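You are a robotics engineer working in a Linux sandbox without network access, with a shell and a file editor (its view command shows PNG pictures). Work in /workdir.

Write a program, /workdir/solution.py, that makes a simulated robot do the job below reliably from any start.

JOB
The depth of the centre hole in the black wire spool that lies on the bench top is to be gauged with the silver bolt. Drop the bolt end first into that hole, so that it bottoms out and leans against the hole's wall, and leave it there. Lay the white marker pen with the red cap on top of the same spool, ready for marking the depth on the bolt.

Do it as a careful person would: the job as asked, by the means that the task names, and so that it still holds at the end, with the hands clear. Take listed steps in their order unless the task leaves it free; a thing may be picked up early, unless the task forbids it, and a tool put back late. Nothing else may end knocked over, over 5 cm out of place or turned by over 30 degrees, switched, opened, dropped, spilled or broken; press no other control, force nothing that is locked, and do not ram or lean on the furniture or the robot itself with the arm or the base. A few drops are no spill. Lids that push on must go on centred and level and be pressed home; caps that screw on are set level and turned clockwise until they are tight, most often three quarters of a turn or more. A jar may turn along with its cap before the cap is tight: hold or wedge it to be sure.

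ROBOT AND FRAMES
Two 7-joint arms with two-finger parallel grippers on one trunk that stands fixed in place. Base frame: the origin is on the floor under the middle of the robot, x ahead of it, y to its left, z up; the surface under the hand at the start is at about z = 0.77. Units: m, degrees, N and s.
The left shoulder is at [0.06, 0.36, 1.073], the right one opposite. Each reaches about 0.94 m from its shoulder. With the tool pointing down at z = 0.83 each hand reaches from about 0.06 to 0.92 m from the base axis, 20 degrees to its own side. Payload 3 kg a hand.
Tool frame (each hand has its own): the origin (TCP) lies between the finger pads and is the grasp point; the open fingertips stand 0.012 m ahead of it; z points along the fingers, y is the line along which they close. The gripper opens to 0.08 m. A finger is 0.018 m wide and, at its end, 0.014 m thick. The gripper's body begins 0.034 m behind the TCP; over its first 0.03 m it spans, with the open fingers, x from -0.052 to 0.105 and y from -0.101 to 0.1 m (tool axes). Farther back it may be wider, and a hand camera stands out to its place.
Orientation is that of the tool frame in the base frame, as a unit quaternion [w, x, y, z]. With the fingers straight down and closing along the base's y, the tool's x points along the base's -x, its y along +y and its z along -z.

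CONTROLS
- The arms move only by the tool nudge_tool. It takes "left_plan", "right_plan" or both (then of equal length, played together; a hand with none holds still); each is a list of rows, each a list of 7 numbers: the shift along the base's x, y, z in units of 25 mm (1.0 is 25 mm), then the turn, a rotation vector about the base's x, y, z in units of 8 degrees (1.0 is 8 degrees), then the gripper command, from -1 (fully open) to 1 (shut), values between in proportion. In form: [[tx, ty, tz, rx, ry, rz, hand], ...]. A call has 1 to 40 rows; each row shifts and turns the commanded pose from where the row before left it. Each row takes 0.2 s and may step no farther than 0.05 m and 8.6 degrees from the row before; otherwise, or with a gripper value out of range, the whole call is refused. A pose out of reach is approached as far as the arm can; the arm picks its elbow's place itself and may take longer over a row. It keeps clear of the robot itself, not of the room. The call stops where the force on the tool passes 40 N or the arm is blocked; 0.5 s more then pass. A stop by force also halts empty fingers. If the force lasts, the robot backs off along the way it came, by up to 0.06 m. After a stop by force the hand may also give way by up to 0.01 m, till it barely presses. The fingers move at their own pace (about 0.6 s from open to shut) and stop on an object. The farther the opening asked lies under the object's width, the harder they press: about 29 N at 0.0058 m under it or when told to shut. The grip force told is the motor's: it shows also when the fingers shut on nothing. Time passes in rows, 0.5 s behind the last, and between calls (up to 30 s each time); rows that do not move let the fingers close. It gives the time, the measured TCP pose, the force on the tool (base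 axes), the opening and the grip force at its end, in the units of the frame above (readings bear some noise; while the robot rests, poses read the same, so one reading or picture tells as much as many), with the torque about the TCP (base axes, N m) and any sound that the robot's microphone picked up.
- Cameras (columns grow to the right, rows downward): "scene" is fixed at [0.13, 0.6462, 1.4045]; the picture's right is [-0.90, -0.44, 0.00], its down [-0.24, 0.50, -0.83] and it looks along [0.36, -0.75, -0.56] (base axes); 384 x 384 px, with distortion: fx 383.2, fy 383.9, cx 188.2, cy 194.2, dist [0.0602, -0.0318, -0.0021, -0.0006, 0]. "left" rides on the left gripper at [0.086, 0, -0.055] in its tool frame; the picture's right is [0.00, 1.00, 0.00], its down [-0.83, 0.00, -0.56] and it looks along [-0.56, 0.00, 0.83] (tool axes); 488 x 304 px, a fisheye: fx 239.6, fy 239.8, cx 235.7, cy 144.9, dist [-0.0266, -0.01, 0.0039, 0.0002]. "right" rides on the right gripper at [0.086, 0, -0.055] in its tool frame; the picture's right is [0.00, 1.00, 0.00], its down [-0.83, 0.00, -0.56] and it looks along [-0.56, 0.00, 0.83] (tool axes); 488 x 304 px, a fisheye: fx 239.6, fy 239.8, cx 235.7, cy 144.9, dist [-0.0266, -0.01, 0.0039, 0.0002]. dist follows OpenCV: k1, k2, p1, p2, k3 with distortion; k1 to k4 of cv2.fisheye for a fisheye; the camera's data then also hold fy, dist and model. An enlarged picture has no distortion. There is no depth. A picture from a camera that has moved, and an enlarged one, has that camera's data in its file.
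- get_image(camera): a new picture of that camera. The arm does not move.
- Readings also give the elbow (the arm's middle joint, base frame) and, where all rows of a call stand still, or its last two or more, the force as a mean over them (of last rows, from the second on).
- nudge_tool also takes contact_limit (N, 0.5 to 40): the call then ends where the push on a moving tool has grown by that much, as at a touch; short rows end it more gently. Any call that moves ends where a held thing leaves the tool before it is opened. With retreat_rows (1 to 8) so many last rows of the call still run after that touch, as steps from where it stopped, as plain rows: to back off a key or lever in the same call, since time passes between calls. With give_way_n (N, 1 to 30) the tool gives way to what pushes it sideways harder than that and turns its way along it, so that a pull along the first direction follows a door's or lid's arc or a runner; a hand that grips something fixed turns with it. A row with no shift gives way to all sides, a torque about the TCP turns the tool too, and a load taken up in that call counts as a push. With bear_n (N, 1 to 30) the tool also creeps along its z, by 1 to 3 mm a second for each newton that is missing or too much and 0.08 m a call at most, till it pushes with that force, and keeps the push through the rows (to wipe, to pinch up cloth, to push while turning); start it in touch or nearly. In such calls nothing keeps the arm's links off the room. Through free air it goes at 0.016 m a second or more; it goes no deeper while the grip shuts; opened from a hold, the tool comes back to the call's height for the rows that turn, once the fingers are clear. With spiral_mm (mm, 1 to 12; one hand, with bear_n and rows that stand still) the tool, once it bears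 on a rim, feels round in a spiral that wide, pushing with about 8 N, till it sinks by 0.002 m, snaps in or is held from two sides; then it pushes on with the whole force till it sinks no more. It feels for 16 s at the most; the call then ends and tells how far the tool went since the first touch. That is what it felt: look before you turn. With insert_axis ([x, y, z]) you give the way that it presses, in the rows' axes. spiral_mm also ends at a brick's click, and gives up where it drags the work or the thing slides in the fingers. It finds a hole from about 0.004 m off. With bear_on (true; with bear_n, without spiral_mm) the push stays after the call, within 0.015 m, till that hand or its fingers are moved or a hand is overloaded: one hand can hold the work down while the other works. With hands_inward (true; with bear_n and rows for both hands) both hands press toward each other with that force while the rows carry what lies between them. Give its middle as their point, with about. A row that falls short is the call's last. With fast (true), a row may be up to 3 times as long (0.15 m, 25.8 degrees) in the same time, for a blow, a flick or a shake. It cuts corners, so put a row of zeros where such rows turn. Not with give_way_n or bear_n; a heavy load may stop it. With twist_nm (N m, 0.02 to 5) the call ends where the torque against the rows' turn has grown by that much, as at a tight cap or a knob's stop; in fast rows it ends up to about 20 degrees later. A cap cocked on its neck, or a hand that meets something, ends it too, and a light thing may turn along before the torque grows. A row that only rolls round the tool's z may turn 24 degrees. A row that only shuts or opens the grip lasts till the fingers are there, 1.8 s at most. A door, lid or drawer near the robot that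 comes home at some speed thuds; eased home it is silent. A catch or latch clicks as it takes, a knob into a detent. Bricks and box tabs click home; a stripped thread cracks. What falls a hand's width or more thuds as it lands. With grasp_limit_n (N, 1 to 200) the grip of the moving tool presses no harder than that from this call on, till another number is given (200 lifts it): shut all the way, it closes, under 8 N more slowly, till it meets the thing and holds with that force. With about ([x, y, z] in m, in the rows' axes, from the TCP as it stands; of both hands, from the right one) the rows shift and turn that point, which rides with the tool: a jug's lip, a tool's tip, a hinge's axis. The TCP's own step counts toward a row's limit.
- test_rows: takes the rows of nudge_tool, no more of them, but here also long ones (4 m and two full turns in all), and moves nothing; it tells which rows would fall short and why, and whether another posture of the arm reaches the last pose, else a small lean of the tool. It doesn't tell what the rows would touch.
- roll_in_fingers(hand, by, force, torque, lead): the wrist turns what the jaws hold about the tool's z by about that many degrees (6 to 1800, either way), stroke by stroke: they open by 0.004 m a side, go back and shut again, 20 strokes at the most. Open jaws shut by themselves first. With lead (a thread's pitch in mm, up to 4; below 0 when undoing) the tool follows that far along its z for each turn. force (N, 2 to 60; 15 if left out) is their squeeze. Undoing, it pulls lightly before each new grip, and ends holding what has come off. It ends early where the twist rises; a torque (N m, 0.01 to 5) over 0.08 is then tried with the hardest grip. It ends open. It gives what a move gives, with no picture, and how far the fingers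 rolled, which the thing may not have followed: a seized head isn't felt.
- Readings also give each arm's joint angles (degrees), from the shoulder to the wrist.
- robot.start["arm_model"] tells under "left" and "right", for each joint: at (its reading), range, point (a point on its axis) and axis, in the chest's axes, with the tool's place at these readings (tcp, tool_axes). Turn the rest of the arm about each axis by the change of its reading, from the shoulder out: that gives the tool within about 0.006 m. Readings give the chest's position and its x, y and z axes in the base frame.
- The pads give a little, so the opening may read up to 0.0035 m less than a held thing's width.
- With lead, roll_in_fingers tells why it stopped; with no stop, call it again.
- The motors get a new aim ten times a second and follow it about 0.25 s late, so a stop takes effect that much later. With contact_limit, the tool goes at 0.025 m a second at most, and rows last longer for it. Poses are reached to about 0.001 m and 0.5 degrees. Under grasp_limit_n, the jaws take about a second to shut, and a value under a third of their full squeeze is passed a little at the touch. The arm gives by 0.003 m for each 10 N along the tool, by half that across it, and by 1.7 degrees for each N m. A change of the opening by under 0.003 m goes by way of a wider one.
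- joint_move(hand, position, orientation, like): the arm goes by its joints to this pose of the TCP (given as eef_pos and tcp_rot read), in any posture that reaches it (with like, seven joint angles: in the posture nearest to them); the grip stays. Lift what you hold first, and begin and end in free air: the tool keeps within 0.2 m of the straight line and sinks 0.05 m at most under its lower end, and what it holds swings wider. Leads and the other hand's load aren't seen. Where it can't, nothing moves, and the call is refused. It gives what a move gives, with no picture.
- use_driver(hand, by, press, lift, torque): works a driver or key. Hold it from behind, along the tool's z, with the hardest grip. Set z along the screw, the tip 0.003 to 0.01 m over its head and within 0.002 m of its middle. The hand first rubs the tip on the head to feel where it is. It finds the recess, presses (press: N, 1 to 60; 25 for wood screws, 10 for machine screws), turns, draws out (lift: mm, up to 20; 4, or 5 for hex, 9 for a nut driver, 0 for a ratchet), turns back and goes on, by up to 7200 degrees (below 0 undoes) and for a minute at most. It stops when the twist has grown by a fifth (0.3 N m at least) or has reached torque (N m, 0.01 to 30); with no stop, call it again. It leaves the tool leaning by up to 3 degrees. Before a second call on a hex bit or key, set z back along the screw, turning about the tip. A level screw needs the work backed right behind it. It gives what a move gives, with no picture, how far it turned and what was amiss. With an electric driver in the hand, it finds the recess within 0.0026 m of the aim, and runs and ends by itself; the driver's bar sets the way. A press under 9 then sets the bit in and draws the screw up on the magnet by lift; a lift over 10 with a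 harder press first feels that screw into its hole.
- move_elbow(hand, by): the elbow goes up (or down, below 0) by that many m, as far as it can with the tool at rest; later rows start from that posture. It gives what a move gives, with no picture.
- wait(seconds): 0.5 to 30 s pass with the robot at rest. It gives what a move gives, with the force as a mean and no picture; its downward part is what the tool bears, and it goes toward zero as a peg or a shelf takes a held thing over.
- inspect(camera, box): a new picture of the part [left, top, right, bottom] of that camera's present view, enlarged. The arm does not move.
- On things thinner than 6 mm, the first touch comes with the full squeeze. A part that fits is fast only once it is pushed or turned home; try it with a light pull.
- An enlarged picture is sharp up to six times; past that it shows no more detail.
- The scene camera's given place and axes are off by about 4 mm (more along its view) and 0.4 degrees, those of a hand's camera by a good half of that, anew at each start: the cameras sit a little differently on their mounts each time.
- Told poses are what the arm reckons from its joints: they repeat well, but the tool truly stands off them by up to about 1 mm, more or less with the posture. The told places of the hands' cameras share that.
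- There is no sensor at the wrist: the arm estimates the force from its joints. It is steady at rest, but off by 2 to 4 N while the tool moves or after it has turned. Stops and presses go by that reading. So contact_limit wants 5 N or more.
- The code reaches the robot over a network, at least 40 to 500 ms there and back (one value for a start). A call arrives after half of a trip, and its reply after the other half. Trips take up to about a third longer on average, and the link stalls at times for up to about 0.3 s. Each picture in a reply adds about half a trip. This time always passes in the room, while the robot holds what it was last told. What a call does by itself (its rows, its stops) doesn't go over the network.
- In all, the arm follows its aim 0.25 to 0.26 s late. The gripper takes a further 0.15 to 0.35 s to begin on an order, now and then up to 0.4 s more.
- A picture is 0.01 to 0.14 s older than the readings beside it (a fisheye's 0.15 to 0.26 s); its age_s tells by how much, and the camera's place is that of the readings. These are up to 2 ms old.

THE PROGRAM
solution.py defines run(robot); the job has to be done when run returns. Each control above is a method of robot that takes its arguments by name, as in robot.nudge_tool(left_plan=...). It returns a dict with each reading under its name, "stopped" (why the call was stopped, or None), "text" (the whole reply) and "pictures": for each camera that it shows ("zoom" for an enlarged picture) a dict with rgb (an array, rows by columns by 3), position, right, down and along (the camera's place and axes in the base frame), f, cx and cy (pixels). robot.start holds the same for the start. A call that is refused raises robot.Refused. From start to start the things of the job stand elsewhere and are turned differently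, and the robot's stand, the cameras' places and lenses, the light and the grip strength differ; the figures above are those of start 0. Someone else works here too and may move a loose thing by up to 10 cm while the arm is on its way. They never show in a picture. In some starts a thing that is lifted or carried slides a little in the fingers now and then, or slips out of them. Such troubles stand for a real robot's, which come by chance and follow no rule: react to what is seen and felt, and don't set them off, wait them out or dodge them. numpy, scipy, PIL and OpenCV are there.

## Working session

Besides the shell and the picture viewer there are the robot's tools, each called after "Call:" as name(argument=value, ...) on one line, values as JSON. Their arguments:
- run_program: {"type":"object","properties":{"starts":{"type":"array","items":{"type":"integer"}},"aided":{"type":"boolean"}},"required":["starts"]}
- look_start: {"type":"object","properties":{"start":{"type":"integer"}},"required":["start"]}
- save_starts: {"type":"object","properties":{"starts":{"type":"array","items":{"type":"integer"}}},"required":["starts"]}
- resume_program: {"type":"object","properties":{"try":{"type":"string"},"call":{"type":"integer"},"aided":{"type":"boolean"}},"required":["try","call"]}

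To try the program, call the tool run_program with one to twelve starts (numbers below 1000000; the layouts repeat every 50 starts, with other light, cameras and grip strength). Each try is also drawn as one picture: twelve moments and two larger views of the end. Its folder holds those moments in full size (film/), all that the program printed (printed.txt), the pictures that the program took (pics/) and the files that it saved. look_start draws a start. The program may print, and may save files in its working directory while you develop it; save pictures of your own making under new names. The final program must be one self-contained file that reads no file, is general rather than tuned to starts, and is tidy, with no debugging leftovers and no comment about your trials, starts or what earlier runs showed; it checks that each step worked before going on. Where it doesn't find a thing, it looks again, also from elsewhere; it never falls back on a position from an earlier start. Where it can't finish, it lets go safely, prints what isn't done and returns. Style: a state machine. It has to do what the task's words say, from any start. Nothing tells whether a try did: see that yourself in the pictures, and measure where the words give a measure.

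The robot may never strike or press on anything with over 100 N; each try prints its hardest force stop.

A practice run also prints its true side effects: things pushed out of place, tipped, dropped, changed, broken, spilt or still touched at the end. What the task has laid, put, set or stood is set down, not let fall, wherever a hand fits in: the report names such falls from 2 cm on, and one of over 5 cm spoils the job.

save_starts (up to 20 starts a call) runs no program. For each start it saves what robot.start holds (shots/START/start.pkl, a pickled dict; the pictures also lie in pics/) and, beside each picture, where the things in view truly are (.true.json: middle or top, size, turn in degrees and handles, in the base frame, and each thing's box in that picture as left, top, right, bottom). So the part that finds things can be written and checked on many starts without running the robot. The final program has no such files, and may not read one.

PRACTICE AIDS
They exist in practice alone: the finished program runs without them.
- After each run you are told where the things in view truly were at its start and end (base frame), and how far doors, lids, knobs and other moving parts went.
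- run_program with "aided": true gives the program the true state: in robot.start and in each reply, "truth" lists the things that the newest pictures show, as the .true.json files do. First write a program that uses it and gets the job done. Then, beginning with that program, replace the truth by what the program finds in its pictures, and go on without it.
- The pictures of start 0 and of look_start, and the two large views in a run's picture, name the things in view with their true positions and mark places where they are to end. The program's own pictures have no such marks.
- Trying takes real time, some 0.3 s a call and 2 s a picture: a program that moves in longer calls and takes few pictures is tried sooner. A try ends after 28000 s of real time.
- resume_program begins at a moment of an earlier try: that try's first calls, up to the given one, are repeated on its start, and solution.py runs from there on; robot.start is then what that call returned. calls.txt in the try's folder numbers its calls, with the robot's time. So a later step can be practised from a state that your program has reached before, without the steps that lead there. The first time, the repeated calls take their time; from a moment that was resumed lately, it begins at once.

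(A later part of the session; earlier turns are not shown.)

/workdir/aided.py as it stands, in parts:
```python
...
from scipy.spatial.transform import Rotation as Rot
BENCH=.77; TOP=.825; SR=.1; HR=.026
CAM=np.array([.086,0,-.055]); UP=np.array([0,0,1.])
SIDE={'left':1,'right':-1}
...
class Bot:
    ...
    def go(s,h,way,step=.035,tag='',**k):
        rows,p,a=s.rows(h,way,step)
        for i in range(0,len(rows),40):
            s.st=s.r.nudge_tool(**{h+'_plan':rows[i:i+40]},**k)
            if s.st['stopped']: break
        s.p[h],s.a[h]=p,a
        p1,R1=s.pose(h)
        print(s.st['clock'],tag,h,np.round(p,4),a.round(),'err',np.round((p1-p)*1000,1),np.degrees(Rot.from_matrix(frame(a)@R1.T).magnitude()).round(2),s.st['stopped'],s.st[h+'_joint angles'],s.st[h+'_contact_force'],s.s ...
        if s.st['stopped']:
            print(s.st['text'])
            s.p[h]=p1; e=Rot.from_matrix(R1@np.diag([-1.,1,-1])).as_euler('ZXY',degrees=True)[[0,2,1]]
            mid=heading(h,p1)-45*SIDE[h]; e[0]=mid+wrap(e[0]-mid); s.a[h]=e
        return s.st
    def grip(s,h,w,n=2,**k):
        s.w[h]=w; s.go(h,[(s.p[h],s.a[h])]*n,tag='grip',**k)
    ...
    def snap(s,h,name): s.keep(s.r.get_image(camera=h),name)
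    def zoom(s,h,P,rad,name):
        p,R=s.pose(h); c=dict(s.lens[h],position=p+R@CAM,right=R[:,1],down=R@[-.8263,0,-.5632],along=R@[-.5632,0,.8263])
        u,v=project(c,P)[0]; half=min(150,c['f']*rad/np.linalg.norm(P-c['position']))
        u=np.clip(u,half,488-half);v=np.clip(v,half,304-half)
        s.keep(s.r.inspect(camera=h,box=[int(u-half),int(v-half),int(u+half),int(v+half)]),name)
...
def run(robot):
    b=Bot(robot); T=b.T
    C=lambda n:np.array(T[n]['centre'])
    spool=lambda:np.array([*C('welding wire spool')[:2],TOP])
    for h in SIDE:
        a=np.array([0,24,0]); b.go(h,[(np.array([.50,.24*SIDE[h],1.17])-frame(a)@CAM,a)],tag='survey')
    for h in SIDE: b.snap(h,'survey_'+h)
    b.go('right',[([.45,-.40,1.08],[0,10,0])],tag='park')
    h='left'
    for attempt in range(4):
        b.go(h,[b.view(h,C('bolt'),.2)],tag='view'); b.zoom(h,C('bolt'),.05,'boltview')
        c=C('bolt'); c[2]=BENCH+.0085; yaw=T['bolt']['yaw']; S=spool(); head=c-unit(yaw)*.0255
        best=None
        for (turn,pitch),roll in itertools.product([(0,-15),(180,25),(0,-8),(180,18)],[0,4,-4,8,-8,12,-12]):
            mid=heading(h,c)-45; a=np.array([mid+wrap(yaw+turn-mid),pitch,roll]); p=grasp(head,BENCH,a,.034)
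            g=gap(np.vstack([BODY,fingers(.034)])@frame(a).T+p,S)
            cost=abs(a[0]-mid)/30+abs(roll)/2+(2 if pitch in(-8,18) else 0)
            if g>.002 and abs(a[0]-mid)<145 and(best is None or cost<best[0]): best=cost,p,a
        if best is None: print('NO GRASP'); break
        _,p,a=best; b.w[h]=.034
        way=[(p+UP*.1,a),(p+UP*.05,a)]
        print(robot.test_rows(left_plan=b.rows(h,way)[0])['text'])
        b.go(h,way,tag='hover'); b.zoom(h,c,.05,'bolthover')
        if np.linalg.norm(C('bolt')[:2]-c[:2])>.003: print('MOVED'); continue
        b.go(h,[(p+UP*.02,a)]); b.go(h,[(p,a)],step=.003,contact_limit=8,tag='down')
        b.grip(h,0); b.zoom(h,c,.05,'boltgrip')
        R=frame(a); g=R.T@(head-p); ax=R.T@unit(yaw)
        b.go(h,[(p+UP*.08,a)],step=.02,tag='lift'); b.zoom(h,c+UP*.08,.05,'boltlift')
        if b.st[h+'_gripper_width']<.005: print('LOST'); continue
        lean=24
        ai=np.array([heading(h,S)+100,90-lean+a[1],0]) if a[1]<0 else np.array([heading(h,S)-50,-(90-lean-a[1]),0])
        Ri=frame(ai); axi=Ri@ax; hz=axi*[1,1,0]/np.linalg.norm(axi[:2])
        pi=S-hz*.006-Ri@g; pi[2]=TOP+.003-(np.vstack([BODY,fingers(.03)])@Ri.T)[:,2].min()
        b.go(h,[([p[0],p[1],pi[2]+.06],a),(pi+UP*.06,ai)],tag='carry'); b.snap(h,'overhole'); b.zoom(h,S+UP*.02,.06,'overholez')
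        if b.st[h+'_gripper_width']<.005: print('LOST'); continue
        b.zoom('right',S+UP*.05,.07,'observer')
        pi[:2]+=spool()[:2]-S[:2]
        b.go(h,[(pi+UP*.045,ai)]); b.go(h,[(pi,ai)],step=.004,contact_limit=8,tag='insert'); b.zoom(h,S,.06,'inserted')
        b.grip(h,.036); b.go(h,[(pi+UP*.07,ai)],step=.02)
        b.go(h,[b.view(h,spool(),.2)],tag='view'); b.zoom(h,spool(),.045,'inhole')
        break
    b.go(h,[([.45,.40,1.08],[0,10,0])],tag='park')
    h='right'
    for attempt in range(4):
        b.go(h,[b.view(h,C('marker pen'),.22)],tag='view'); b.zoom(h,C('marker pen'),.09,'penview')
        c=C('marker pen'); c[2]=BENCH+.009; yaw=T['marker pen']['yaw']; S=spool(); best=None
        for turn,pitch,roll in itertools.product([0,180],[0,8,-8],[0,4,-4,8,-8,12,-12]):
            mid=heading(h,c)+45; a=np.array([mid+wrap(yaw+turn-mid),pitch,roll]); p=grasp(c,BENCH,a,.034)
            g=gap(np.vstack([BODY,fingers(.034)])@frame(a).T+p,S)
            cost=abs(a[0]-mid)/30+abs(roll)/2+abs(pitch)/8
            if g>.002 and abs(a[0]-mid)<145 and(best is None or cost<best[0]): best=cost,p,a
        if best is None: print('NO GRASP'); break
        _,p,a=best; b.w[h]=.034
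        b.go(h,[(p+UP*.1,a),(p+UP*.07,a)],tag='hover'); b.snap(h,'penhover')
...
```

View /workdir/m1.png

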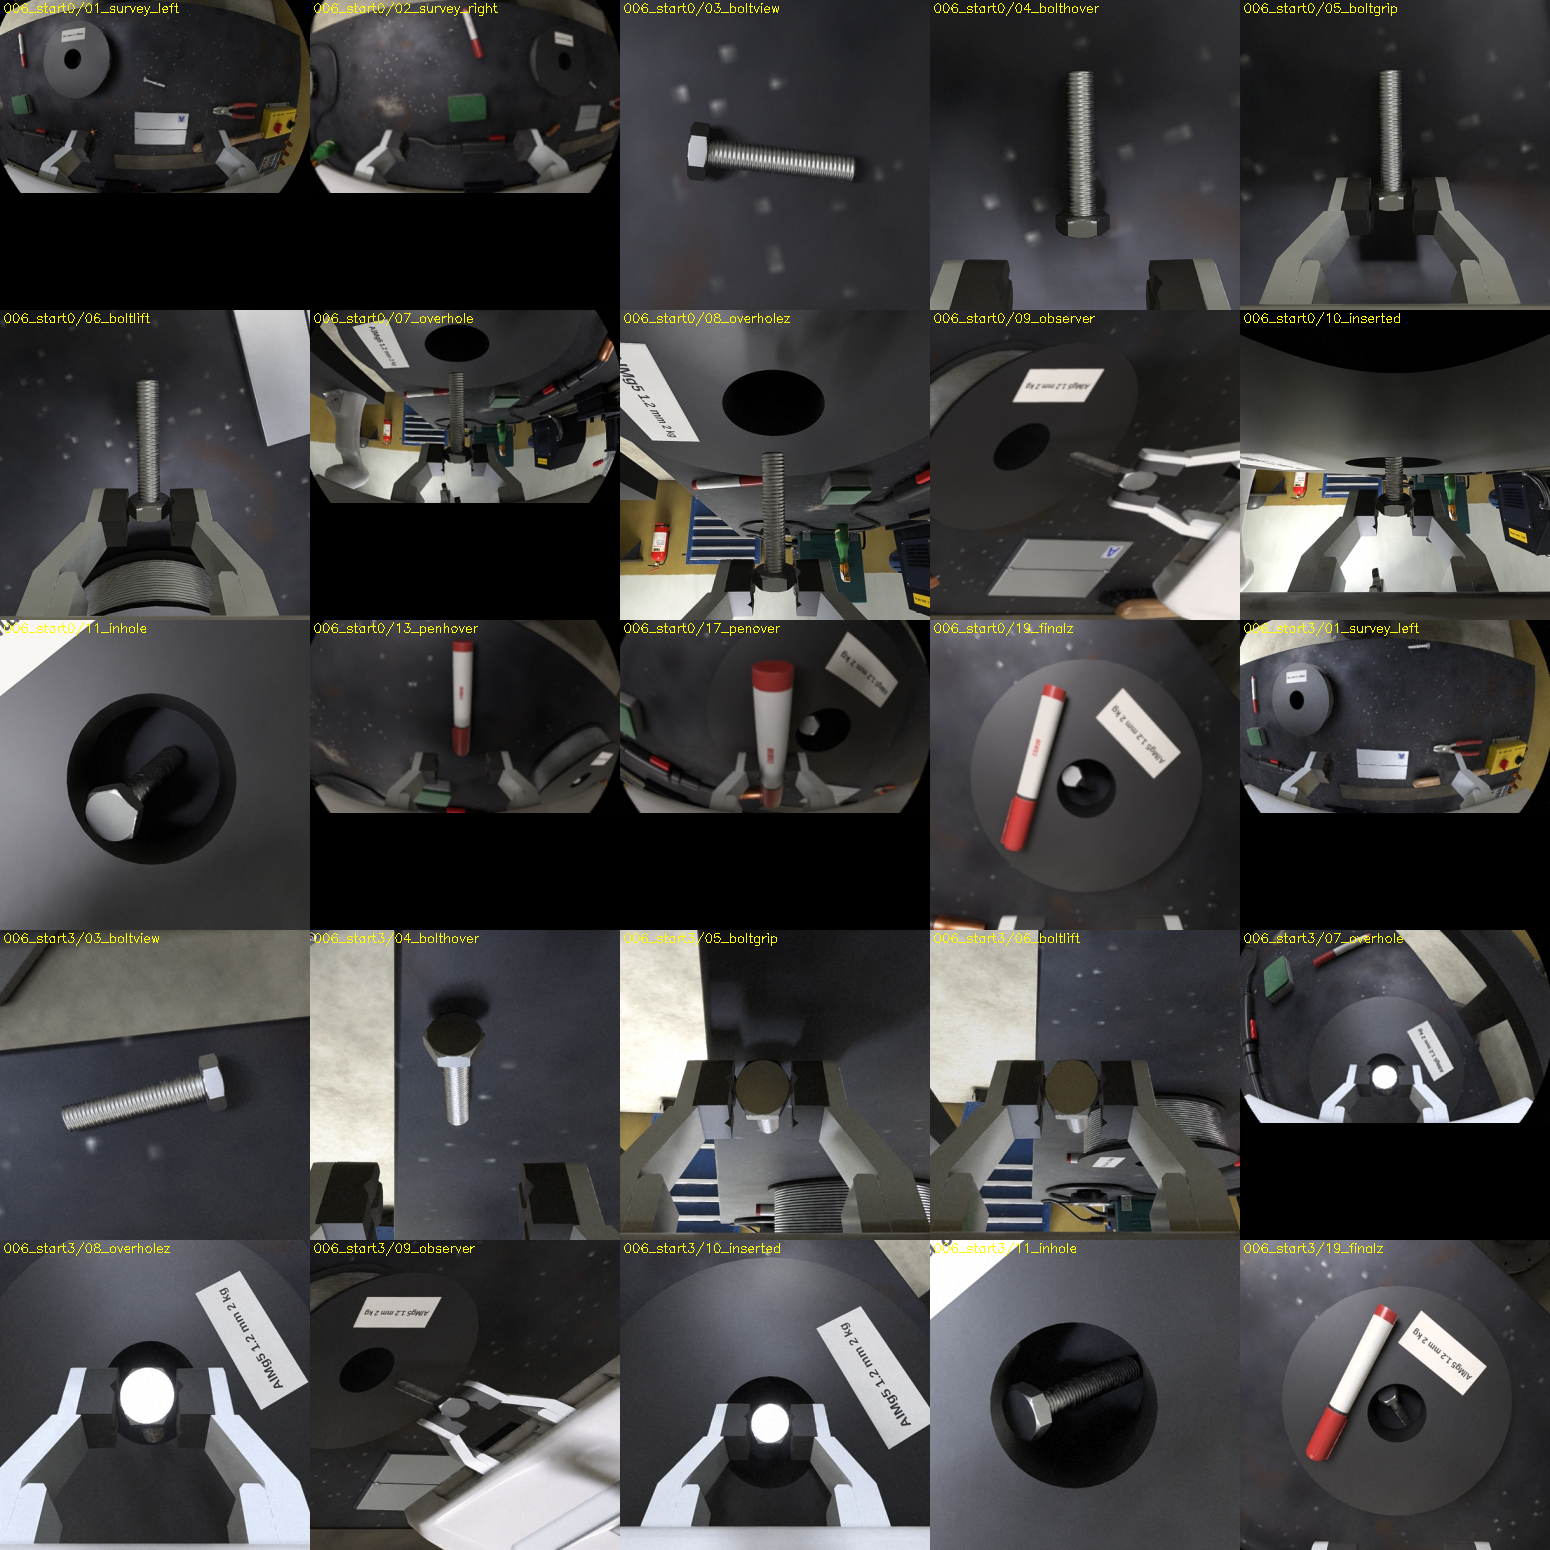

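```bash
cd /workdir; python - <<'E'
s=open('aided.py').read()
s=s.replace("BENCH=.77;","import builtins\nLOG=open('log.txt','w')\ndef print(*a): builtins.print(*a,file=LOG,flush=True)\nBENCH=.77;")
s=s.replace("[.50,.24*SIDE[h],1.17]","[.46,.22*SIDE[h],1.18]")
s=s.replace("lean=24","lean=18").replace("hz*.006","hz*.010").replace("(180,25)","(180,28)")
s=s.replace("""b.go(h,[(p+UP*.02,a)]); b.go(h,[(p,a)],step=.003,contact_limit=8,tag='down')
        b.grip(h,0); b.zoom(h,c,.05,'boltgrip')""","""b.go(h,[(p+UP*.025,a)]); b.zoom(h,c,.05,'boltlow')
        if np.linalg.norm(C('bolt')[:2]-c[:2])>.003: print('MOVED low'); b.go(h,[(p+UP*.1,a)]); continue
        b.go(h,[(p,a)],step=.003,contact_limit=8,tag='down')
        b.grip(h,0)""")
s=s.replace("""b.go(h,[(p+UP*.02,a)]); b.go(h,[(p,a)],step=.003,contact_limit=8,tag='down')
        b.grip(h,0)
""","""b.go(h,[(p+UP*.025,a)]); b.snap(h,'penlow')
        if np.linalg.norm(C('marker pen')[:2]-c[:2])>.003: print('MOVED low'); b.go(h,[(p+UP*.1,a)]); continue
        b.go(h,[(p,a)],step=.003,contact_limit=8,tag='down')
        b.grip(h,0)
""")
s=s.replace("b.snap(h,'overhole'); b.zoom(h,S+UP*.02,.06,'overholez')","b.snap(h,'overhole')").replace("b.zoom(h,S,.06,'inserted')","b.zoom('right',S+UP*.02,.07,'inserted')")
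s=s.replace("        if s.st['stopped']:\n            print(s.st['text'])","        if s.st.get('truth'): print('      TR',[(t['name'][:4],t['centre'],t.get('yaw'),t.get('tilt')) for t in (s.st['truth']['things'] if isinstance(s.st['truth'],dict) else s.st['truth']) if t['name'] in('bolt','marker pen')])\n        if s.st['stopped']:\n            print(s.st['text'])")
s=s.replace("c[2]=BENCH+.0085;","sup=TOP if c[2]>.82 else BENCH; c[2]=sup+.0085;").replace("c[2]=BENCH+.009;","sup=TOP if c[2]>.82 else BENCH; c[2]=sup+.009;").replace(",BENCH,a,",",sup,a,")
open('aided.py','w').write(s)
from PIL import Image
Image.open('start0/pics/000_left.png').crop((50,5,290,40)).resize((1440,210),Image.LANCZOS).save('m2.png')
E
cp aided.py solution.py
```

```text
(no output)
```

Call:
run_program(starts=[1,2,4,5,7,10,13,15,21,24,29,49], aided=true)

```text
start 1: the program ran to its end; ended at 62 s after 44 calls; force stops 0; side effects: none; picture: runs/007_start1/film.png
truly, at the start (base frame, m): bolt middle [0.51, 0.447, 0.779], turned 109.0 degrees; welding wire spool middle [0.48, 0.05, 0.797], turned -90.0 degrees; marker pen middle [0.409, -0.105, 0.779], turned 5.0 degrees; abrasive sponge middle [0.615, -0.22, 0.786]; aluminium test plate middle [0.68, 0.275, 0.773], turned -92.0 degrees; torch trigger middle [0.707, -0.133, 0.788], slid to -0.0 (shut 0.0, open 0.005); gas nozzle middle [0.7, 0.062, 0.788], turned -145.0 degrees; pliers middle [0.622, 0.51, 0.778], turned -94.0 degrees; wire brush middle [0.725, 0.5, 0.79], turned -86.0 degrees; welding torch middle [0.711, -0.101, 0.788], turned -145.0 degrees
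truly, at the end (base frame, m): bolt middle [0.486, 0.044, 0.799], turned 124.0 degrees; welding wire spool middle [0.48, 0.05, 0.797], turned -90.0 degrees; marker pen middle [0.484, 0.002, 0.834], turned 5.0 degrees; gas nozzle middle [0.7, 0.062, 0.788], turned -145.0 degrees; aluminium test plate middle [0.68, 0.275, 0.773], turned -92.0 degrees; torch trigger middle [0.707, -0.133, 0.788], slid to -0.0 (shut 0.0, open 0.005); pliers middle [0.622, 0.51, 0.778], turned -94.0 degrees; abrasive sponge middle [0.615, -0.22, 0.786]; welding torch middle [0.711, -0.101, 0.788], turned -145.0 degrees; wire brush middle [0.725, 0.5, 0.79], turned -86.0 degrees
truly, parts that move: torch trigger slides from 0 (shut) to 5 (open) mm: -0 at the start, -0 to -0 on the way, -0 at the end; front push clamp lever turns from 0 (shut) to 72 (open) degrees: -0 at the start, -0 to -0 on the way, -0 at the end; arc switch turns from 0 (shut) to 60 (open) degrees: 0 at the start, 0 to 0 on the way, 0 at the end; work lamp switch turns from 0 (shut) to 60 (open) degrees: 60 at the start, 60 to 60 on the way, 60 at the end

start 2: the program ran to its end; ended at 54 s after 44 calls; force stops 0; side effects: none; picture: runs/007_start2/film.png
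truly, at the start (base frame, m): bolt middle [0.495, 0.348, 0.779], turned 92.0 degrees; welding wire spool middle [0.53, 0.05, 0.797], turned -90.0 degrees; marker pen middle [0.529, -0.137, 0.779], turned 63.0 degrees; abrasive sponge middle [0.665, -0.22, 0.786]; torch trigger middle [0.757, -0.133, 0.788], slid to -0.0 (shut 0.0, open 0.005); welding torch middle [0.761, -0.101, 0.788], turned -145.0 degrees; aluminium test plate middle [0.73, 0.275, 0.773], turned -92.0 degrees; gas nozzle middle [0.75, 0.062, 0.788], turned -145.0 degrees; pliers middle [0.672, 0.509, 0.778], turned -94.0 degrees; wire brush middle [0.775, 0.5, 0.79], turned -86.0 degrees
truly, at the end (base frame, m): bolt middle [0.526, 0.044, 0.799], turned 91.0 degrees; welding wire spool middle [0.53, 0.05, 0.797], turned -90.0 degrees; marker pen middle [0.573, 0.027, 0.834], turned 63.0 degrees; gas nozzle middle [0.75, 0.062, 0.788], turned -145.0 degrees; torch trigger middle [0.757, -0.133, 0.788], slid to -0.0 (shut 0.0, open 0.005); aluminium test plate middle [0.73, 0.275, 0.773], turned -92.0 degrees; abrasive sponge middle [0.665, -0.22, 0.786]; welding torch middle [0.761, -0.101, 0.788], turned -145.0 degrees; pliers middle [0.672, 0.509, 0.778], turned -94.0 degrees; wire brush middle [0.775, 0.5, 0.79], turned -86.0 degrees
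truly, parts that move: torch trigger slides from 0 (shut) to 5 (open) mm: -0 at the start, -0 to -0 on the way, -0 at the end; arc switch turns from 0 (shut) to 60 (open) degrees: 0 at the start, 0 to 0 on the way, 0 at the end

start 4: the program ran to its end; ended at 56 s after 44 calls; force stops 0; side effects: none; picture: runs/007_start4/film.png
truly, at the start (base frame, m): bolt middle [0.605, 0.355, 0.779], turned 92.0 degrees; welding wire spool middle [0.503, 0.106, 0.797], turned 88.0 degrees; marker pen middle [0.503, -0.185, 0.779], turned 41.0 degrees; abrasive sponge middle [0.715, -0.22, 0.786]; torch trigger middle [0.807, -0.133, 0.788], slid to -0.0 (shut 0.0, open 0.005); welding torch middle [0.811, -0.101, 0.788], turned -145.0 degrees; gas nozzle middle [0.8, 0.062, 0.788], turned -145.0 degrees; pliers middle [0.722, 0.509, 0.778], turned -94.0 degrees; aluminium test plate middle [0.78, 0.275, 0.773], turned -92.0 degrees; wire brush middle [0.825, 0.5, 0.79], turned -86.0 degrees
truly, at the end (base frame, m): bolt middle [0.5, 0.1, 0.799], turned 91.0 degrees; welding wire spool middle [0.503, 0.106, 0.797], turned 88.0 degrees; marker pen middle [0.533, 0.07, 0.834], turned 41.0 degrees; gas nozzle middle [0.8, 0.062, 0.788], turned -145.0 degrees; aluminium test plate middle [0.78, 0.275, 0.773], turned -92.0 degrees; pliers middle [0.722, 0.509, 0.778], turned -94.0 degrees; torch trigger middle [0.807, -0.133, 0.788], slid to -0.0 (shut 0.0, open 0.005); abrasive sponge middle [0.715, -0.22, 0.786]
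truly, parts that move: torch trigger slides from 0 (shut) to 5 (open) mm: -0 at the start, -0 to -0 on the way, -0 at the end; arc switch turns from 0 (shut) to 60 (open) degrees: 0 at the start, 0 to 0 on the way, 0 at the end; work lamp switch turns from 0 (shut) to 60 (open) degrees: 60 at the start, 60 to 60 on the way, 60 at the end

start 5: the program ran to its end; ended at 67 s after 60 calls; force stops 0; side effects: none; picture: runs/007_start5/film.png
truly, at the start (base frame, m): bolt middle [0.529, 0.151, 0.779], turned 122.0 degrees; welding wire spool middle [0.52, -0.123, 0.797], turned 3.0 degrees; marker pen middle [0.474, -0.332, 0.779], turned 22.0 degrees; abrasive sponge middle [0.715, -0.32, 0.786]; aluminium test plate middle [0.78, 0.175, 0.773], turned -92.0 degrees
truly, at the end (base frame, m): bolt middle [0.522, -0.128, 0.799], turned 77.0 degrees; welding wire spool middle [0.52, -0.123, 0.797], turned 3.0 degrees; marker pen middle [0.537, -0.167, 0.834], turned 22.0 degrees; gas nozzle middle [0.8, -0.038, 0.788], turned -145.0 degrees; abrasive sponge middle [0.715, -0.32, 0.786]; torch trigger middle [0.807, -0.233, 0.788], slid to -0.0 (shut 0.0, open 0.005); welding torch middle [0.811, -0.201, 0.788], turned -145.0 degrees; aluminium test plate middle [0.78, 0.175, 0.773], turned -92.0 degrees
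truly, parts that move: torch trigger slides from 0 (shut) to 5 (open) mm: -0 at the start, -0 to -0 on the way, -0 at the end

start 7: the program ran to its end; ended at 71 s after 44 calls; force stops 0; side effects: none; picture: runs/007_start7/film.png
truly, at the start (base frame, m): bolt middle [0.58, 0.248, 0.779], turned 122.0 degrees; welding wire spool middle [0.41, 0.032, 0.797], turned 86.0 degrees; marker pen middle [0.428, -0.269, 0.779], turned -26.0 degrees; abrasive sponge middle [0.615, -0.27, 0.786]; aluminium test plate middle [0.68, 0.225, 0.773], turned -92.0 degrees; torch trigger middle [0.707, -0.183, 0.788], slid to -0.0 (shut 0.0, open 0.005); welding torch middle [0.711, -0.151, 0.788], turned -145.0 degrees; front push clamp lever middle [0.927, 0.093, 0.969], turned to -0.0 degrees (shut 0.0, open 72.0); wire brush middle [0.725, 0.45, 0.79], turned -86.0 degrees; rusty steel flat bar middle [0.8, 0.315, 0.772], turned -90.0 degrees; front push clamp link middle [0.939, 0.093, 0.938], turned to -0.0 degrees (shut 0.0, open 36.0); gas nozzle middle [0.7, 0.012, 0.788], turned -145.0 degrees; pliers middle [0.622, 0.46, 0.778], turned -94.0 degrees
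truly, at the end (base frame, m): bolt middle [0.402, 0.031, 0.799], turned 18.0 degrees; welding wire spool middle [0.41, 0.032, 0.797], turned 86.0 degrees; marker pen middle [0.389, -0.011, 0.834], turned -26.0 degrees; gas nozzle middle [0.7, 0.012, 0.788], turned -145.0 degrees; pliers middle [0.622, 0.46, 0.778], turned -94.0 degrees; aluminium test plate middle [0.68, 0.225, 0.773], turned -92.0 degrees; wire brush middle [0.725, 0.45, 0.79], turned -86.0 degrees; torch trigger middle [0.707, -0.183, 0.788], slid to -0.0 (shut 0.0, open 0.005); abrasive sponge middle [0.615, -0.27, 0.786]; welding torch middle [0.711, -0.151, 0.788], turned -145.0 degrees
truly, parts that move: torch trigger slides from 0 (shut) to 5 (open) mm: -0 at the start, -0 to -0 on the way, -0 at the end; front push clamp lever turns from 0 (shut) to 72 (open) degrees: -0 at the start, -0 to -0 on the way, -0 at the end; front push clamp link turns from 0 (shut) to 36 (open) degrees: -0 at the start, -0 to -0 on the way, -0 at the end; arc switch turns from 0 (shut) to 60 (open) degrees: 0 at the start, 0 to 0 on the way, 0 at the end

start 10: the program ran to its end; ended at 76 s after 49 calls; force stops 0; side effects: none; picture: runs/007_start10/film.png
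truly, at the start (base frame, m): bolt middle [0.472, 0.368, 0.779], turned 27.0 degrees; welding wire spool middle [0.504, 0.034, 0.797], turned -86.0 degrees; marker pen middle [0.472, -0.232, 0.779], turned 173.0 degrees; abrasive sponge middle [0.715, -0.32, 0.786]; torch trigger middle [0.807, -0.233, 0.788], slid to -0.0 (shut 0.0, open 0.005); welding torch middle [0.811, -0.201, 0.788], turned -145.0 degrees; gas nozzle middle [0.8, -0.038, 0.788], turned -145.0 degrees; pliers middle [0.722, 0.409, 0.778], turned -94.0 degrees; aluminium test plate middle [0.78, 0.175, 0.773], turned -92.0 degrees
truly, at the end (base frame, m): bolt middle [0.501, 0.029, 0.799], turned 61.0 degrees; welding wire spool middle [0.504, 0.034, 0.797], turned -86.0 degrees; marker pen middle [0.499, -0.01, 0.834], turned 173.0 degrees; gas nozzle middle [0.8, -0.038, 0.788], turned -145.0 degrees; aluminium test plate middle [0.78, 0.175, 0.773], turned -92.0 degrees; pliers middle [0.722, 0.409, 0.778], turned -94.0 degrees
truly, parts that move: torch trigger slides from 0 (shut) to 5 (open) mm: -0 at the start, -0 to -0 on the way, -0 at the end; arc switch turns from 0 (shut) to 60 (open) degrees: 0 at the start, 0 to 0 on the way, 0 at the end; work lamp switch turns from 0 (shut) to 60 (open) degrees: 60 at the start, 60 to 60 on the way, 60 at the end

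start 13: the program ran to its end; ended at 61 s after 44 calls; force stops 0; side effects: none; picture: runs/007_start13/film.png
truly, at the start (base frame, m): bolt middle [0.453, 0.265, 0.779], turned -60.0 degrees; welding wire spool middle [0.458, 0.09, 0.797], turned 0.0 degrees; marker pen middle [0.493, -0.112, 0.779], turned -171.0 degrees; abrasive sponge middle [0.665, -0.22, 0.786]; torch trigger middle [0.757, -0.133, 0.788], slid to -0.0 (shut 0.0, open 0.005); welding torch middle [0.761, -0.101, 0.788], turned -145.0 degrees; gas nozzle middle [0.75, 0.062, 0.788], turned -145.0 degrees
truly, at the end (base frame, m): bolt middle [0.455, 0.085, 0.799], turned 71.0 degrees; welding wire spool middle [0.458, 0.09, 0.797], turned 0.0 degrees; marker pen middle [0.465, 0.045, 0.834], turned -171.0 degrees; gas nozzle middle [0.75, 0.062, 0.788], turned -145.0 degrees; aluminium test plate middle [0.73, 0.275, 0.773], turned -92.0 degrees; pliers middle [0.672, 0.509, 0.778], turned -94.0 degrees; torch trigger middle [0.757, -0.133, 0.788], slid to -0.0 (shut 0.0, open 0.005); abrasive sponge middle [0.665, -0.22, 0.786]; wire brush middle [0.775, 0.5, 0.79], turned -86.0 degrees
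truly, parts that move: torch trigger slides from 0 (shut) to 5 (open) mm: -0 at the start, -0 to -0 on the way, -0 at the end

start 15: the program ran to its end; ended at 107 s after 65 calls; force stops 0; side effects: none; picture: runs/007_start15/film.png
truly, at the start (base frame, m): bolt middle [0.625, 0.233, 0.779], turned 139.0 degrees; welding wire spool middle [0.58, 0.05, 0.797], turned -90.0 degrees; marker pen middle [0.587, -0.19, 0.779], turned 98.0 degrees; abrasive sponge middle [0.715, -0.22, 0.786]; torch trigger middle [0.807, -0.133, 0.788], slid to -0.0 (shut 0.0, open 0.005); welding torch middle [0.811, -0.101, 0.788], turned -145.0 degrees; gas nozzle middle [0.8, 0.062, 0.788], turned -145.0 degrees; aluminium test plate middle [0.78, 0.275, 0.773], turned -92.0 degrees
truly, at the end (base frame, m): bolt middle [0.582, 0.043, 0.8], turned 100.0 degrees; welding wire spool middle [0.58, 0.05, 0.797], turned -90.0 degrees; marker pen middle [0.535, 0.043, 0.834], turned 98.0 degrees; gas nozzle middle [0.8, 0.062, 0.788], turned -145.0 degrees; torch trigger middle [0.807, -0.133, 0.788], slid to -0.0 (shut 0.0, open 0.005); abrasive sponge middle [0.715, -0.22, 0.786]; aluminium test plate middle [0.78, 0.275, 0.773], turned -92.0 degrees; welding torch middle [0.811, -0.101, 0.788], turned -145.0 degrees; pliers middle [0.722, 0.509, 0.778], turned -94.0 degrees
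truly, parts that move: torch trigger slides from 0 (shut) to 5 (open) mm: -0 at the start, -0 to -0 on the way, -0 at the end

start 21: the program ran to its end; ended at 71 s after 67 calls; force stops 0; side effects: none; picture: runs/007_start21/film.png
truly, at the start (base frame, m): bolt middle [0.738, 0.062, 0.779], turned 144.0 degrees; welding wire spool middle [0.487, 0.153, 0.797], turned -13.0 degrees; marker pen middle [0.415, -0.301, 0.779], turned 99.0 degrees; abrasive sponge middle [0.665, -0.32, 0.786]; pliers middle [0.672, 0.409, 0.778], turned -94.0 degrees; torch trigger middle [0.757, -0.233, 0.788], slid to -0.0 (shut 0.0, open 0.005); aluminium test plate middle [0.73, 0.175, 0.773], turned -92.0 degrees; gas nozzle middle [0.75, -0.038, 0.788], turned -145.0 degrees; welding torch middle [0.761, -0.201, 0.788], turned -145.0 degrees; wire brush middle [0.775, 0.4, 0.79], turned -86.0 degrees; rusty steel flat bar middle [0.85, 0.265, 0.772], turned -90.0 degrees; arc switch middle [0.738, 0.585, 0.832], turned to 0.0 degrees (shut 0.0, open 60.0)
truly, at the end (base frame, m): bolt middle [0.661, 0.04, 0.779], turned 146.0 degrees; welding wire spool middle [0.487, 0.153, 0.797], turned -13.0 degrees; marker pen middle [0.444, 0.146, 0.834], turned 99.0 degrees; aluminium test plate middle [0.73, 0.175, 0.773], turned -92.0 degrees; gas nozzle middle [0.75, -0.038, 0.788], turned -145.0 degrees; pliers middle [0.672, 0.409, 0.778], turned -94.0 degrees; wire brush middle [0.775, 0.4, 0.79], turned -86.0 degrees; rusty steel flat bar middle [0.85, 0.265, 0.772], turned -90.0 degrees
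truly, parts that move: torch trigger slides from 0 (shut) to 5 (open) mm: -0 at the start, -0 to -0 on the way, -0 at the end; arc switch turns from 0 (shut) to 60 (open) degrees: 0 at the start, 0 to 0 on the way, 0 at the end; front push clamp lever turns from 0 (shut) to 72 (open) degrees: -0 at the start, -0 to -0 on the way, -0 at the end; front push clamp link turns from 0 (shut) to 36 (open) degrees: -0 at the start, -0 to -0 on the way, -0 at the end

start 24: the program ran to its end; ended at 65 s after 44 calls; force stops 0; side effects: none; picture: runs/007_start24/film.png
truly, at the start (base frame, m): bolt middle [0.461, 0.27, 0.779], turned -70.0 degrees; welding wire spool middle [0.458, 0.103, 0.797], turned 80.0 degrees; marker pen middle [0.416, -0.21, 0.779], turned -70.0 degrees; torch trigger middle [0.757, -0.183, 0.788], slid to -0.0 (shut 0.0, open 0.005); gas nozzle middle [0.75, 0.012, 0.788], turned -145.0 degrees; welding torch middle [0.761, -0.151, 0.788], turned -145.0 degrees; abrasive sponge middle [0.665, -0.27, 0.786]; front push clamp lever middle [0.977, 0.093, 0.969], turned to -0.0 degrees (shut 0.0, open 72.0); pliers middle [0.672, 0.46, 0.778], turned -94.0 degrees; front push clamp link middle [0.989, 0.093, 0.938], turned to -0.0 degrees (shut 0.0, open 36.0); aluminium test plate middle [0.73, 0.225, 0.773], turned -92.0 degrees; wire brush middle [0.775, 0.45, 0.79], turned -86.0 degrees
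truly, at the end (base frame, m): bolt middle [0.457, 0.095, 0.799], turned 75.0 degrees; welding wire spool middle [0.458, 0.103, 0.797], turned 80.0 degrees; marker pen middle [0.413, 0.087, 0.834], turned -70.0 degrees; aluminium test plate middle [0.73, 0.225, 0.773], turned -92.0 degrees; gas nozzle middle [0.75, 0.012, 0.788], turned -145.0 degrees; pliers middle [0.672, 0.46, 0.778], turned -94.0 degrees; wire brush middle [0.775, 0.45, 0.79], turned -86.0 degrees
truly, parts that move: torch trigger slides from 0 (shut) to 5 (open) mm: -0 at the start, -0 to -0 on the way, -0 at the end; front push clamp lever turns from 0 (shut) to 72 (open) degrees: -0 at the start, -0 to -0 on the way, -0 at the end; front push clamp link turns from 0 (shut) to 36 (open) degrees: -0 at the start, -0 to -0 on the way, -0 at the end; arc switch turns from 0 (shut) to 60 (open) degrees: 0 at the start, 0 to 0 on the way, 0 at the end

start 29: the program ran to its end; ended at 81 s after 66 calls; force stops 0; side effects: none; picture: runs/007_start29/film.png
truly, at the start (base frame, m): bolt middle [0.739, 0.158, 0.779], turned -40.0 degrees; welding wire spool middle [0.58, 0.05, 0.797], turned -90.0 degrees; marker pen middle [0.553, -0.175, 0.779], turned -44.0 degrees; abrasive sponge middle [0.715, -0.22, 0.786]; torch trigger middle [0.807, -0.133, 0.788], slid to -0.0 (shut 0.0, open 0.005); aluminium test plate middle [0.78, 0.275, 0.773], turned -92.0 degrees
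truly, at the end (base frame, m): bolt middle [0.576, 0.044, 0.798], turned 75.0 degrees; welding wire spool middle [0.58, 0.05, 0.797], turned -90.0 degrees; marker pen middle [0.548, 0.016, 0.834], turned -44.0 degrees; gas nozzle middle [0.8, 0.062, 0.788], turned -145.0 degrees; torch trigger middle [0.807, -0.133, 0.788], slid to -0.0 (shut 0.0, open 0.005); abrasive sponge middle [0.715, -0.22, 0.786]; aluminium test plate middle [0.78, 0.274, 0.773], turned -92.0 degrees; welding torch middle [0.811, -0.101, 0.788], turned -145.0 degrees; pliers middle [0.722, 0.509, 0.778], turned -94.0 degrees
truly, parts that move: torch trigger slides from 0 (shut) to 5 (open) mm: -0 at the start, -0 to -0 on the way, -0 at the end

start 49: the program ran to its end; ended at 57 s after 44 calls; force stops 0; side effects: none; picture: runs/007_start49/film.png
truly, at the start (base frame, m): bolt middle [0.372, 0.386, 0.779], turned -58.0 degrees; welding wire spool middle [0.416, -0.05, 0.797], turned -94.0 degrees; marker pen middle [0.375, -0.245, 0.779], turned 173.0 degrees; abrasive sponge middle [0.615, -0.27, 0.786]; torch trigger middle [0.707, -0.183, 0.788], slid to -0.0 (shut 0.0, open 0.005); welding torch middle [0.711, -0.151, 0.788], turned -145.0 degrees; aluminium test plate middle [0.68, 0.225, 0.773], turned -92.0 degrees; gas nozzle middle [0.7, 0.012, 0.788], turned -145.0 degrees; wire brush middle [0.725, 0.45, 0.79], turned -86.0 degrees; pliers middle [0.622, 0.46, 0.778], turned -94.0 degrees; front push clamp lever middle [0.927, 0.093, 0.969], turned to -0.0 degrees (shut 0.0, open 72.0); rusty steel flat bar middle [0.8, 0.315, 0.772], turned -90.0 degrees; front push clamp link middle [0.939, 0.093, 0.938], turned to -0.0 degrees (shut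 0.0, open 36.0)
truly, at the end (base frame, m): bolt middle [0.407, -0.062, 0.799], turned 7.0 degrees; welding wire spool middle [0.416, -0.05, 0.797], turned -93.0 degrees; marker pen middle [0.411, -0.088, 0.833], turned 173.0 degrees; gas nozzle middle [0.7, 0.012, 0.788], turned -145.0 degrees; pliers middle [0.622, 0.46, 0.778], turned -94.0 degrees; torch trigger middle [0.707, -0.183, 0.788], slid to -0.0 (shut 0.0, open 0.005); abrasive sponge middle [0.615, -0.27, 0.786]; welding torch middle [0.711, -0.151, 0.788], turned -145.0 degrees; aluminium test plate middle [0.68, 0.225, 0.773], turned -92.0 degrees; wire brush middle [0.725, 0.45, 0.79], turned -86.0 degrees
truly, parts that move: torch trigger slides from 0 (shut) to 5 (open) mm: -0 at the start, -0 to -0 on the way, -0 at the end; front push clamp lever turns from 0 (shut) to 72 (open) degrees: -0 at the start, -0 to -0 on the way, -0 at the end; front push clamp link turns from 0 (shut) to 36 (open) degrees: -0 at the start, -0 to -0 on the way, -0 at the end; arc switch turns from 0 (shut) to 60 (open) degrees: 0 at the start, 0 to 0 on the way, 0 at the end; work lamp switch turns from 0 (shut) to 60 (open) degrees: 60 at the start, 60 to 60 on the way, 60 at the end
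```

View /workdir/m2.png

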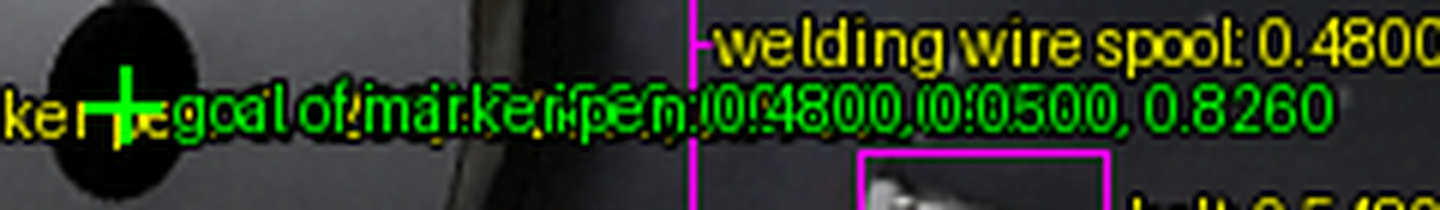

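```bash
cd /workdir; cat > summ.py <<'E'
import sys,glob,re,ast
for d in sorted(glob.glob(f'runs/{sys.argv[1]}_*'),key=lambda s:int(s.split('start')[1])):
    o=d[9:]+': '
    for l in open(d+'/log.txt'):
        w=l.split()
        if w[0] in('boltlift','overhole','inserted','inhole','finalz'):
            t=ast.literal_eval(l[l.index('['):]); o+=f"{w[0][:6]} t{t[0][3]} z{t[0][1][2]} | "
        elif w[0]=='penover':
            t=ast.literal_eval(l[l.index('['):]); o+=f"pen t{t[1][3]} z{t[1][1][2]} | "
        elif w[0] in('MOVED','LOST','NO'): o+=l.strip()+' | '
        elif 'err' in w:
            m=re.search(r'err \[([^\]]*)\] ([\d.]+)',l); e=max(abs(float(x)) for x in m[1].split())
            if e>3 or float(m[2])>1.5: o+=f'ERR {w[1]} {e} {m[2]} | '
            if 'stopped' in l: o+='STOP '+w[1]+' | '
    print(o)
E
python summ.py 007; grep -c TR runs/007_start21/log.txt; sed -n 6,16p runs/007_start21/log.txt | cut -c1-420; grep -E "hover left|down left|grip left|insert |inhole|finalz|lay" runs/007_start49/log.txt | cut -c1-220
```

```text
start1: boltli t1 z0.858 | overho t72 z0.886 | insert t72 z0.825 | inhole t81 z0.799 | pen t4 z0.859 | STOP lay | finalz t81 z0.799 | 
start2: boltli t1 z0.859 | overho t72 z0.886 | insert t72 z0.825 | inhole t73 z0.799 | pen t1 z0.859 | finalz t73 z0.799 | 
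start4: boltli t0 z0.859 | overho t72 z0.887 | insert t72 z0.827 | inhole t76 z0.799 | pen t3 z0.859 | finalz t78 z0.799 | 
start5: MOVED | boltli t0 z0.779 | LOST | ERR view 36.8 31.26 | STOP view | boltli t1 z0.859 | overho t72 z0.887 | insert t68 z0.825 | inhole t67 z0.799 | pen t0 z0.859 | STOP lay | finalz t67 z0.799 | 
start7: boltli t0 z0.858 | overho t72 z0.886 | insert t72 z0.825 | inhole t85 z0.799 | pen t0 z0.859 | finalz t85 z0.799 | 
start10: MOVED | boltli t0 z0.859 | overho t72 z0.879 | insert t72 z0.818 | inhole t67 z0.799 | pen t1 z0.858 | STOP lay | finalz t66 z0.799 | 
start13: boltli t1 z0.859 | overho t72 z0.878 | insert t72 z0.818 | inhole t65 z0.799 | pen t0 z0.859 | finalz t65 z0.799 | 
start15: boltli t0 z0.779 | LOST | boltli t0 z0.859 | overho t71 z0.883 | insert t71 z0.822 | inhole t74 z0.8 | ERR carry 90.5 0.32 | STOP carry | pen t0 z0.779 | LOST | pen t1 z0.859 | finalz t74 z0.8 | 
start21: ERR hover 58.2 15.24 | ERR left 57.7 15.19 | ERR down 58.3 15.19 | ERR grip 58.3 15.19 | ERR lift 57.5 15.14 | boltli t0 z0.779 | LOST | ERR view 58.8 15.29 | ERR hover 58.4 15.12 | ERR left 58.3 15.28 | ERR down 57.9 15.28 | ERR grip 57.8 15.28 | ERR lift 57.8 15.28 | boltli t0 z0.779 | LOST | ERR view 56.7 15.18 | ERR hover 58.4 15.24 | ERR left 58.3 15.24 | ERR down 57.6 15.24 | ERR grip 57.6 15.24 | ERR lift 56.9 15.24 | boltli t0 z0.779 | LOST | ERR view 56.8 15.11 | ERR hover 57.9 15.3 | ERR left 57.2 15.3 | ERR down 56.4 15.3 | ERR grip 56.3 15.3 | ERR lift 57.0 15.3 | boltli t0 z0.779 | LOST | ERR park 56.0 15.22 | pen t1 z0.859 | STOP lay | finalz t0 z0.779 | 
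start24: boltli t0 z0.858 | overho t72 z0.88 | insert t72 z0.819 | inhole t74 z0.799 | pen t0 z0.86 | finalz t74 z0.799 | 
start29: ERR down 4.9 0.22 | STOP down | boltli t0 z0.779 | LOST | boltli t172 z0.775 | LOST | ERR view 35.9 24.98 | STOP view | boltli t166 z0.857 | overho t101 z0.874 | insert t101 z0.814 | inhole t105 z0.798 | pen t2 z0.859 | finalz t105 z0.798 | 
start49: boltli t1 z0.859 | overho t71 z0.879 | insert t71 z0.818 | inhole t86 z0.799 | pen t8 z0.856 | ERR lay 3.3 0.21 | STOP lay | finalz t86 z0.799 | 
39
    survey_right [('bolt', [0.738, 0.062, 0.779], 144.0, 0, [0.77, 0.787]), ('mark', [0.415, -0.301, 0.779], 99.0, 0, [0.77, 0.788]), ('weld', [0.487, 0.153, 0.797], -13.0, 0, [0.77, 0.825])]
4.8 park right [ 0.45 -0.4   1.08] [ 0. 10.  0.] err [ 0.  -0.2 -1.3] 0.33 None [3.7, -21.6, -8.4, 138.1, -3.8, 73.5, -2.6] [-0.5, 0.8, -2.0] 0.0801 0.0 []
      TR [('bolt', [0.738, 0.062, 0.779], 144.0, 0), ('mark', [0.415, -0.301, 0.779], 99.0, 0)]
7.5 view left [0.7384 0.0618 0.9038] [-24.   1.   0.] err [-0.1 -0.1 -0.7] 0.29 None [16.7, 45.9, 9.8, 75.1, -8.1, 60.4, 3.9] [2.2, -2.6, 0.1] 0.0801 0.1 []
      TR [('bolt', [0.738, 0.062, 0.779], 144.0, 0), ('mark', [0.415, -0.301, 0.779], 99.0, 0)]
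    boltview [('bolt', [0.738, 0.062, 0.779], 144.0, 0, [0.77, 0.787]), ('mark', [0.415, -0.301, 0.779], 99.0, 0, [0.77, 0.788]), ('weld', [0.487, 0.153, 0.797], -13.0, 0, [0.77, 0.825])]
left hand would fall short: row 3, 4 (row 3: the arm is stretched; short by 0.011 m and 7.0 degrees; no clear posture reaches the last pose from here)
9.1 hover left [0.762  0.0446 0.8363] [-36.  28.   0.] err [-13.7   9.6  58.2] 15.24 None [21.7, 71.0, 8.7, 28.7, -9.0, 94.6, -3.8] [2.3, -1.2, -1.1] 0.0336 0.2 []
      TR [('bolt', [0.738, 0.062, 0.779], 144.0, 0), ('mark', [0.415, -0.301, 0.779], 99.0, 0)]
    bolthover [('bolt', [0.738, 0.062, 0.779], 144.0, 0, [0.77, 0.787]), ('mark', [0.415, -0.301, 0.779], 99.0, 0, [0.77, 0.788]), ('weld', [0.487, 0.153, 0.797], -13.0, 0, [0.77, 0.825])]
10.1  left [0.762  0.0446 0.8113] [-36.  28.   0.] err [-14.1  10.1  57.7] 15.19 None [23.4, 70.4, 2.7, 33.3, -3.6, 90.6, -4.7] [2.3, -1.7, -0.2] 0.0336 0.1 []
11.0 hover left [0.3575 0.4092 0.8354] [-58. -15.   0.] err [-0.1 -0.1  1.6] 0.14 None [-17.9, -6.6, 13.7, 170.8, 61.0, 17.2, -121.1] [-0.3, 0.0, 0.0] 0.0342 0.0 []
14.4 down left [0.3575 0.4092 0.7854] [-58. -15.   0.] err [ 0.8 -0.2  1. ] 0.29 None [-16.5, 8.8, 14.1, 163.3, 85.5, 11.1, -145.2] [0.6, 0.3, 0.1] 0.0342 0.0 []
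15.7 grip left [0.3575 0.4092 0.7854] [-58. -15.   0.] err [0.8 0.  0.6] 0.29 None [-16.5, 8.8, 14.1, 163.2, 85.5, 11.1, -145.3] [0.7, 0.1, 0.7] 0.0183 25.2 []
25.7 insert left [ 0.4135 -0.0531  0.8476] [51. 57.  0.] err [ 0.4 -0.1  0.3] 0.19 None [-99.6, -41.3, 129.9, 120.4, 88.1, 87.8, 30.0] [0.2, -1.2, -0.6] 0.016 24.8 []
27.2 grip left [ 0.4135 -0.0531  0.8476] [51. 57.  0.] err [ 0.3 -0.1  0.3] 0.19 None [-99.6, -41.3, 129.9, 120.4, 88.1, 87.8, 30.0] [0.4, -1.4, 0.0] 0.0358 0.0 []
    inhole [('bolt', [0.407, -0.062, 0.799], 7.0, 86, [0.769, 0.828]), ('mark', [0.375, -0.245, 0.779], 173.0, 0, [0.77, 0.788]), ('weld', [0.416, -0.05, 0.797], -94.0, 0, [0.77, 0.825])]
51.2 lay right [ 0.4102 -0.0969  0.8428] [-7.  0.  8.] err [-0.  -0.2  3.3] 0.21 stopped in row 9 (right hand): the force on the tool changed by as much as was asked; the commanded pose now lies on the row's line, as far
    finalz [('bolt', [0.407, -0.062, 0.799], 7.0, 86, [0.769, 0.828]), ('mark', [0.411, -0.088, 0.833], 173.0, 36, [0.82, 0.847]), ('weld', [0.416, -0.05, 0.797], -93.0, 0, [0.77, 0.825])]
```

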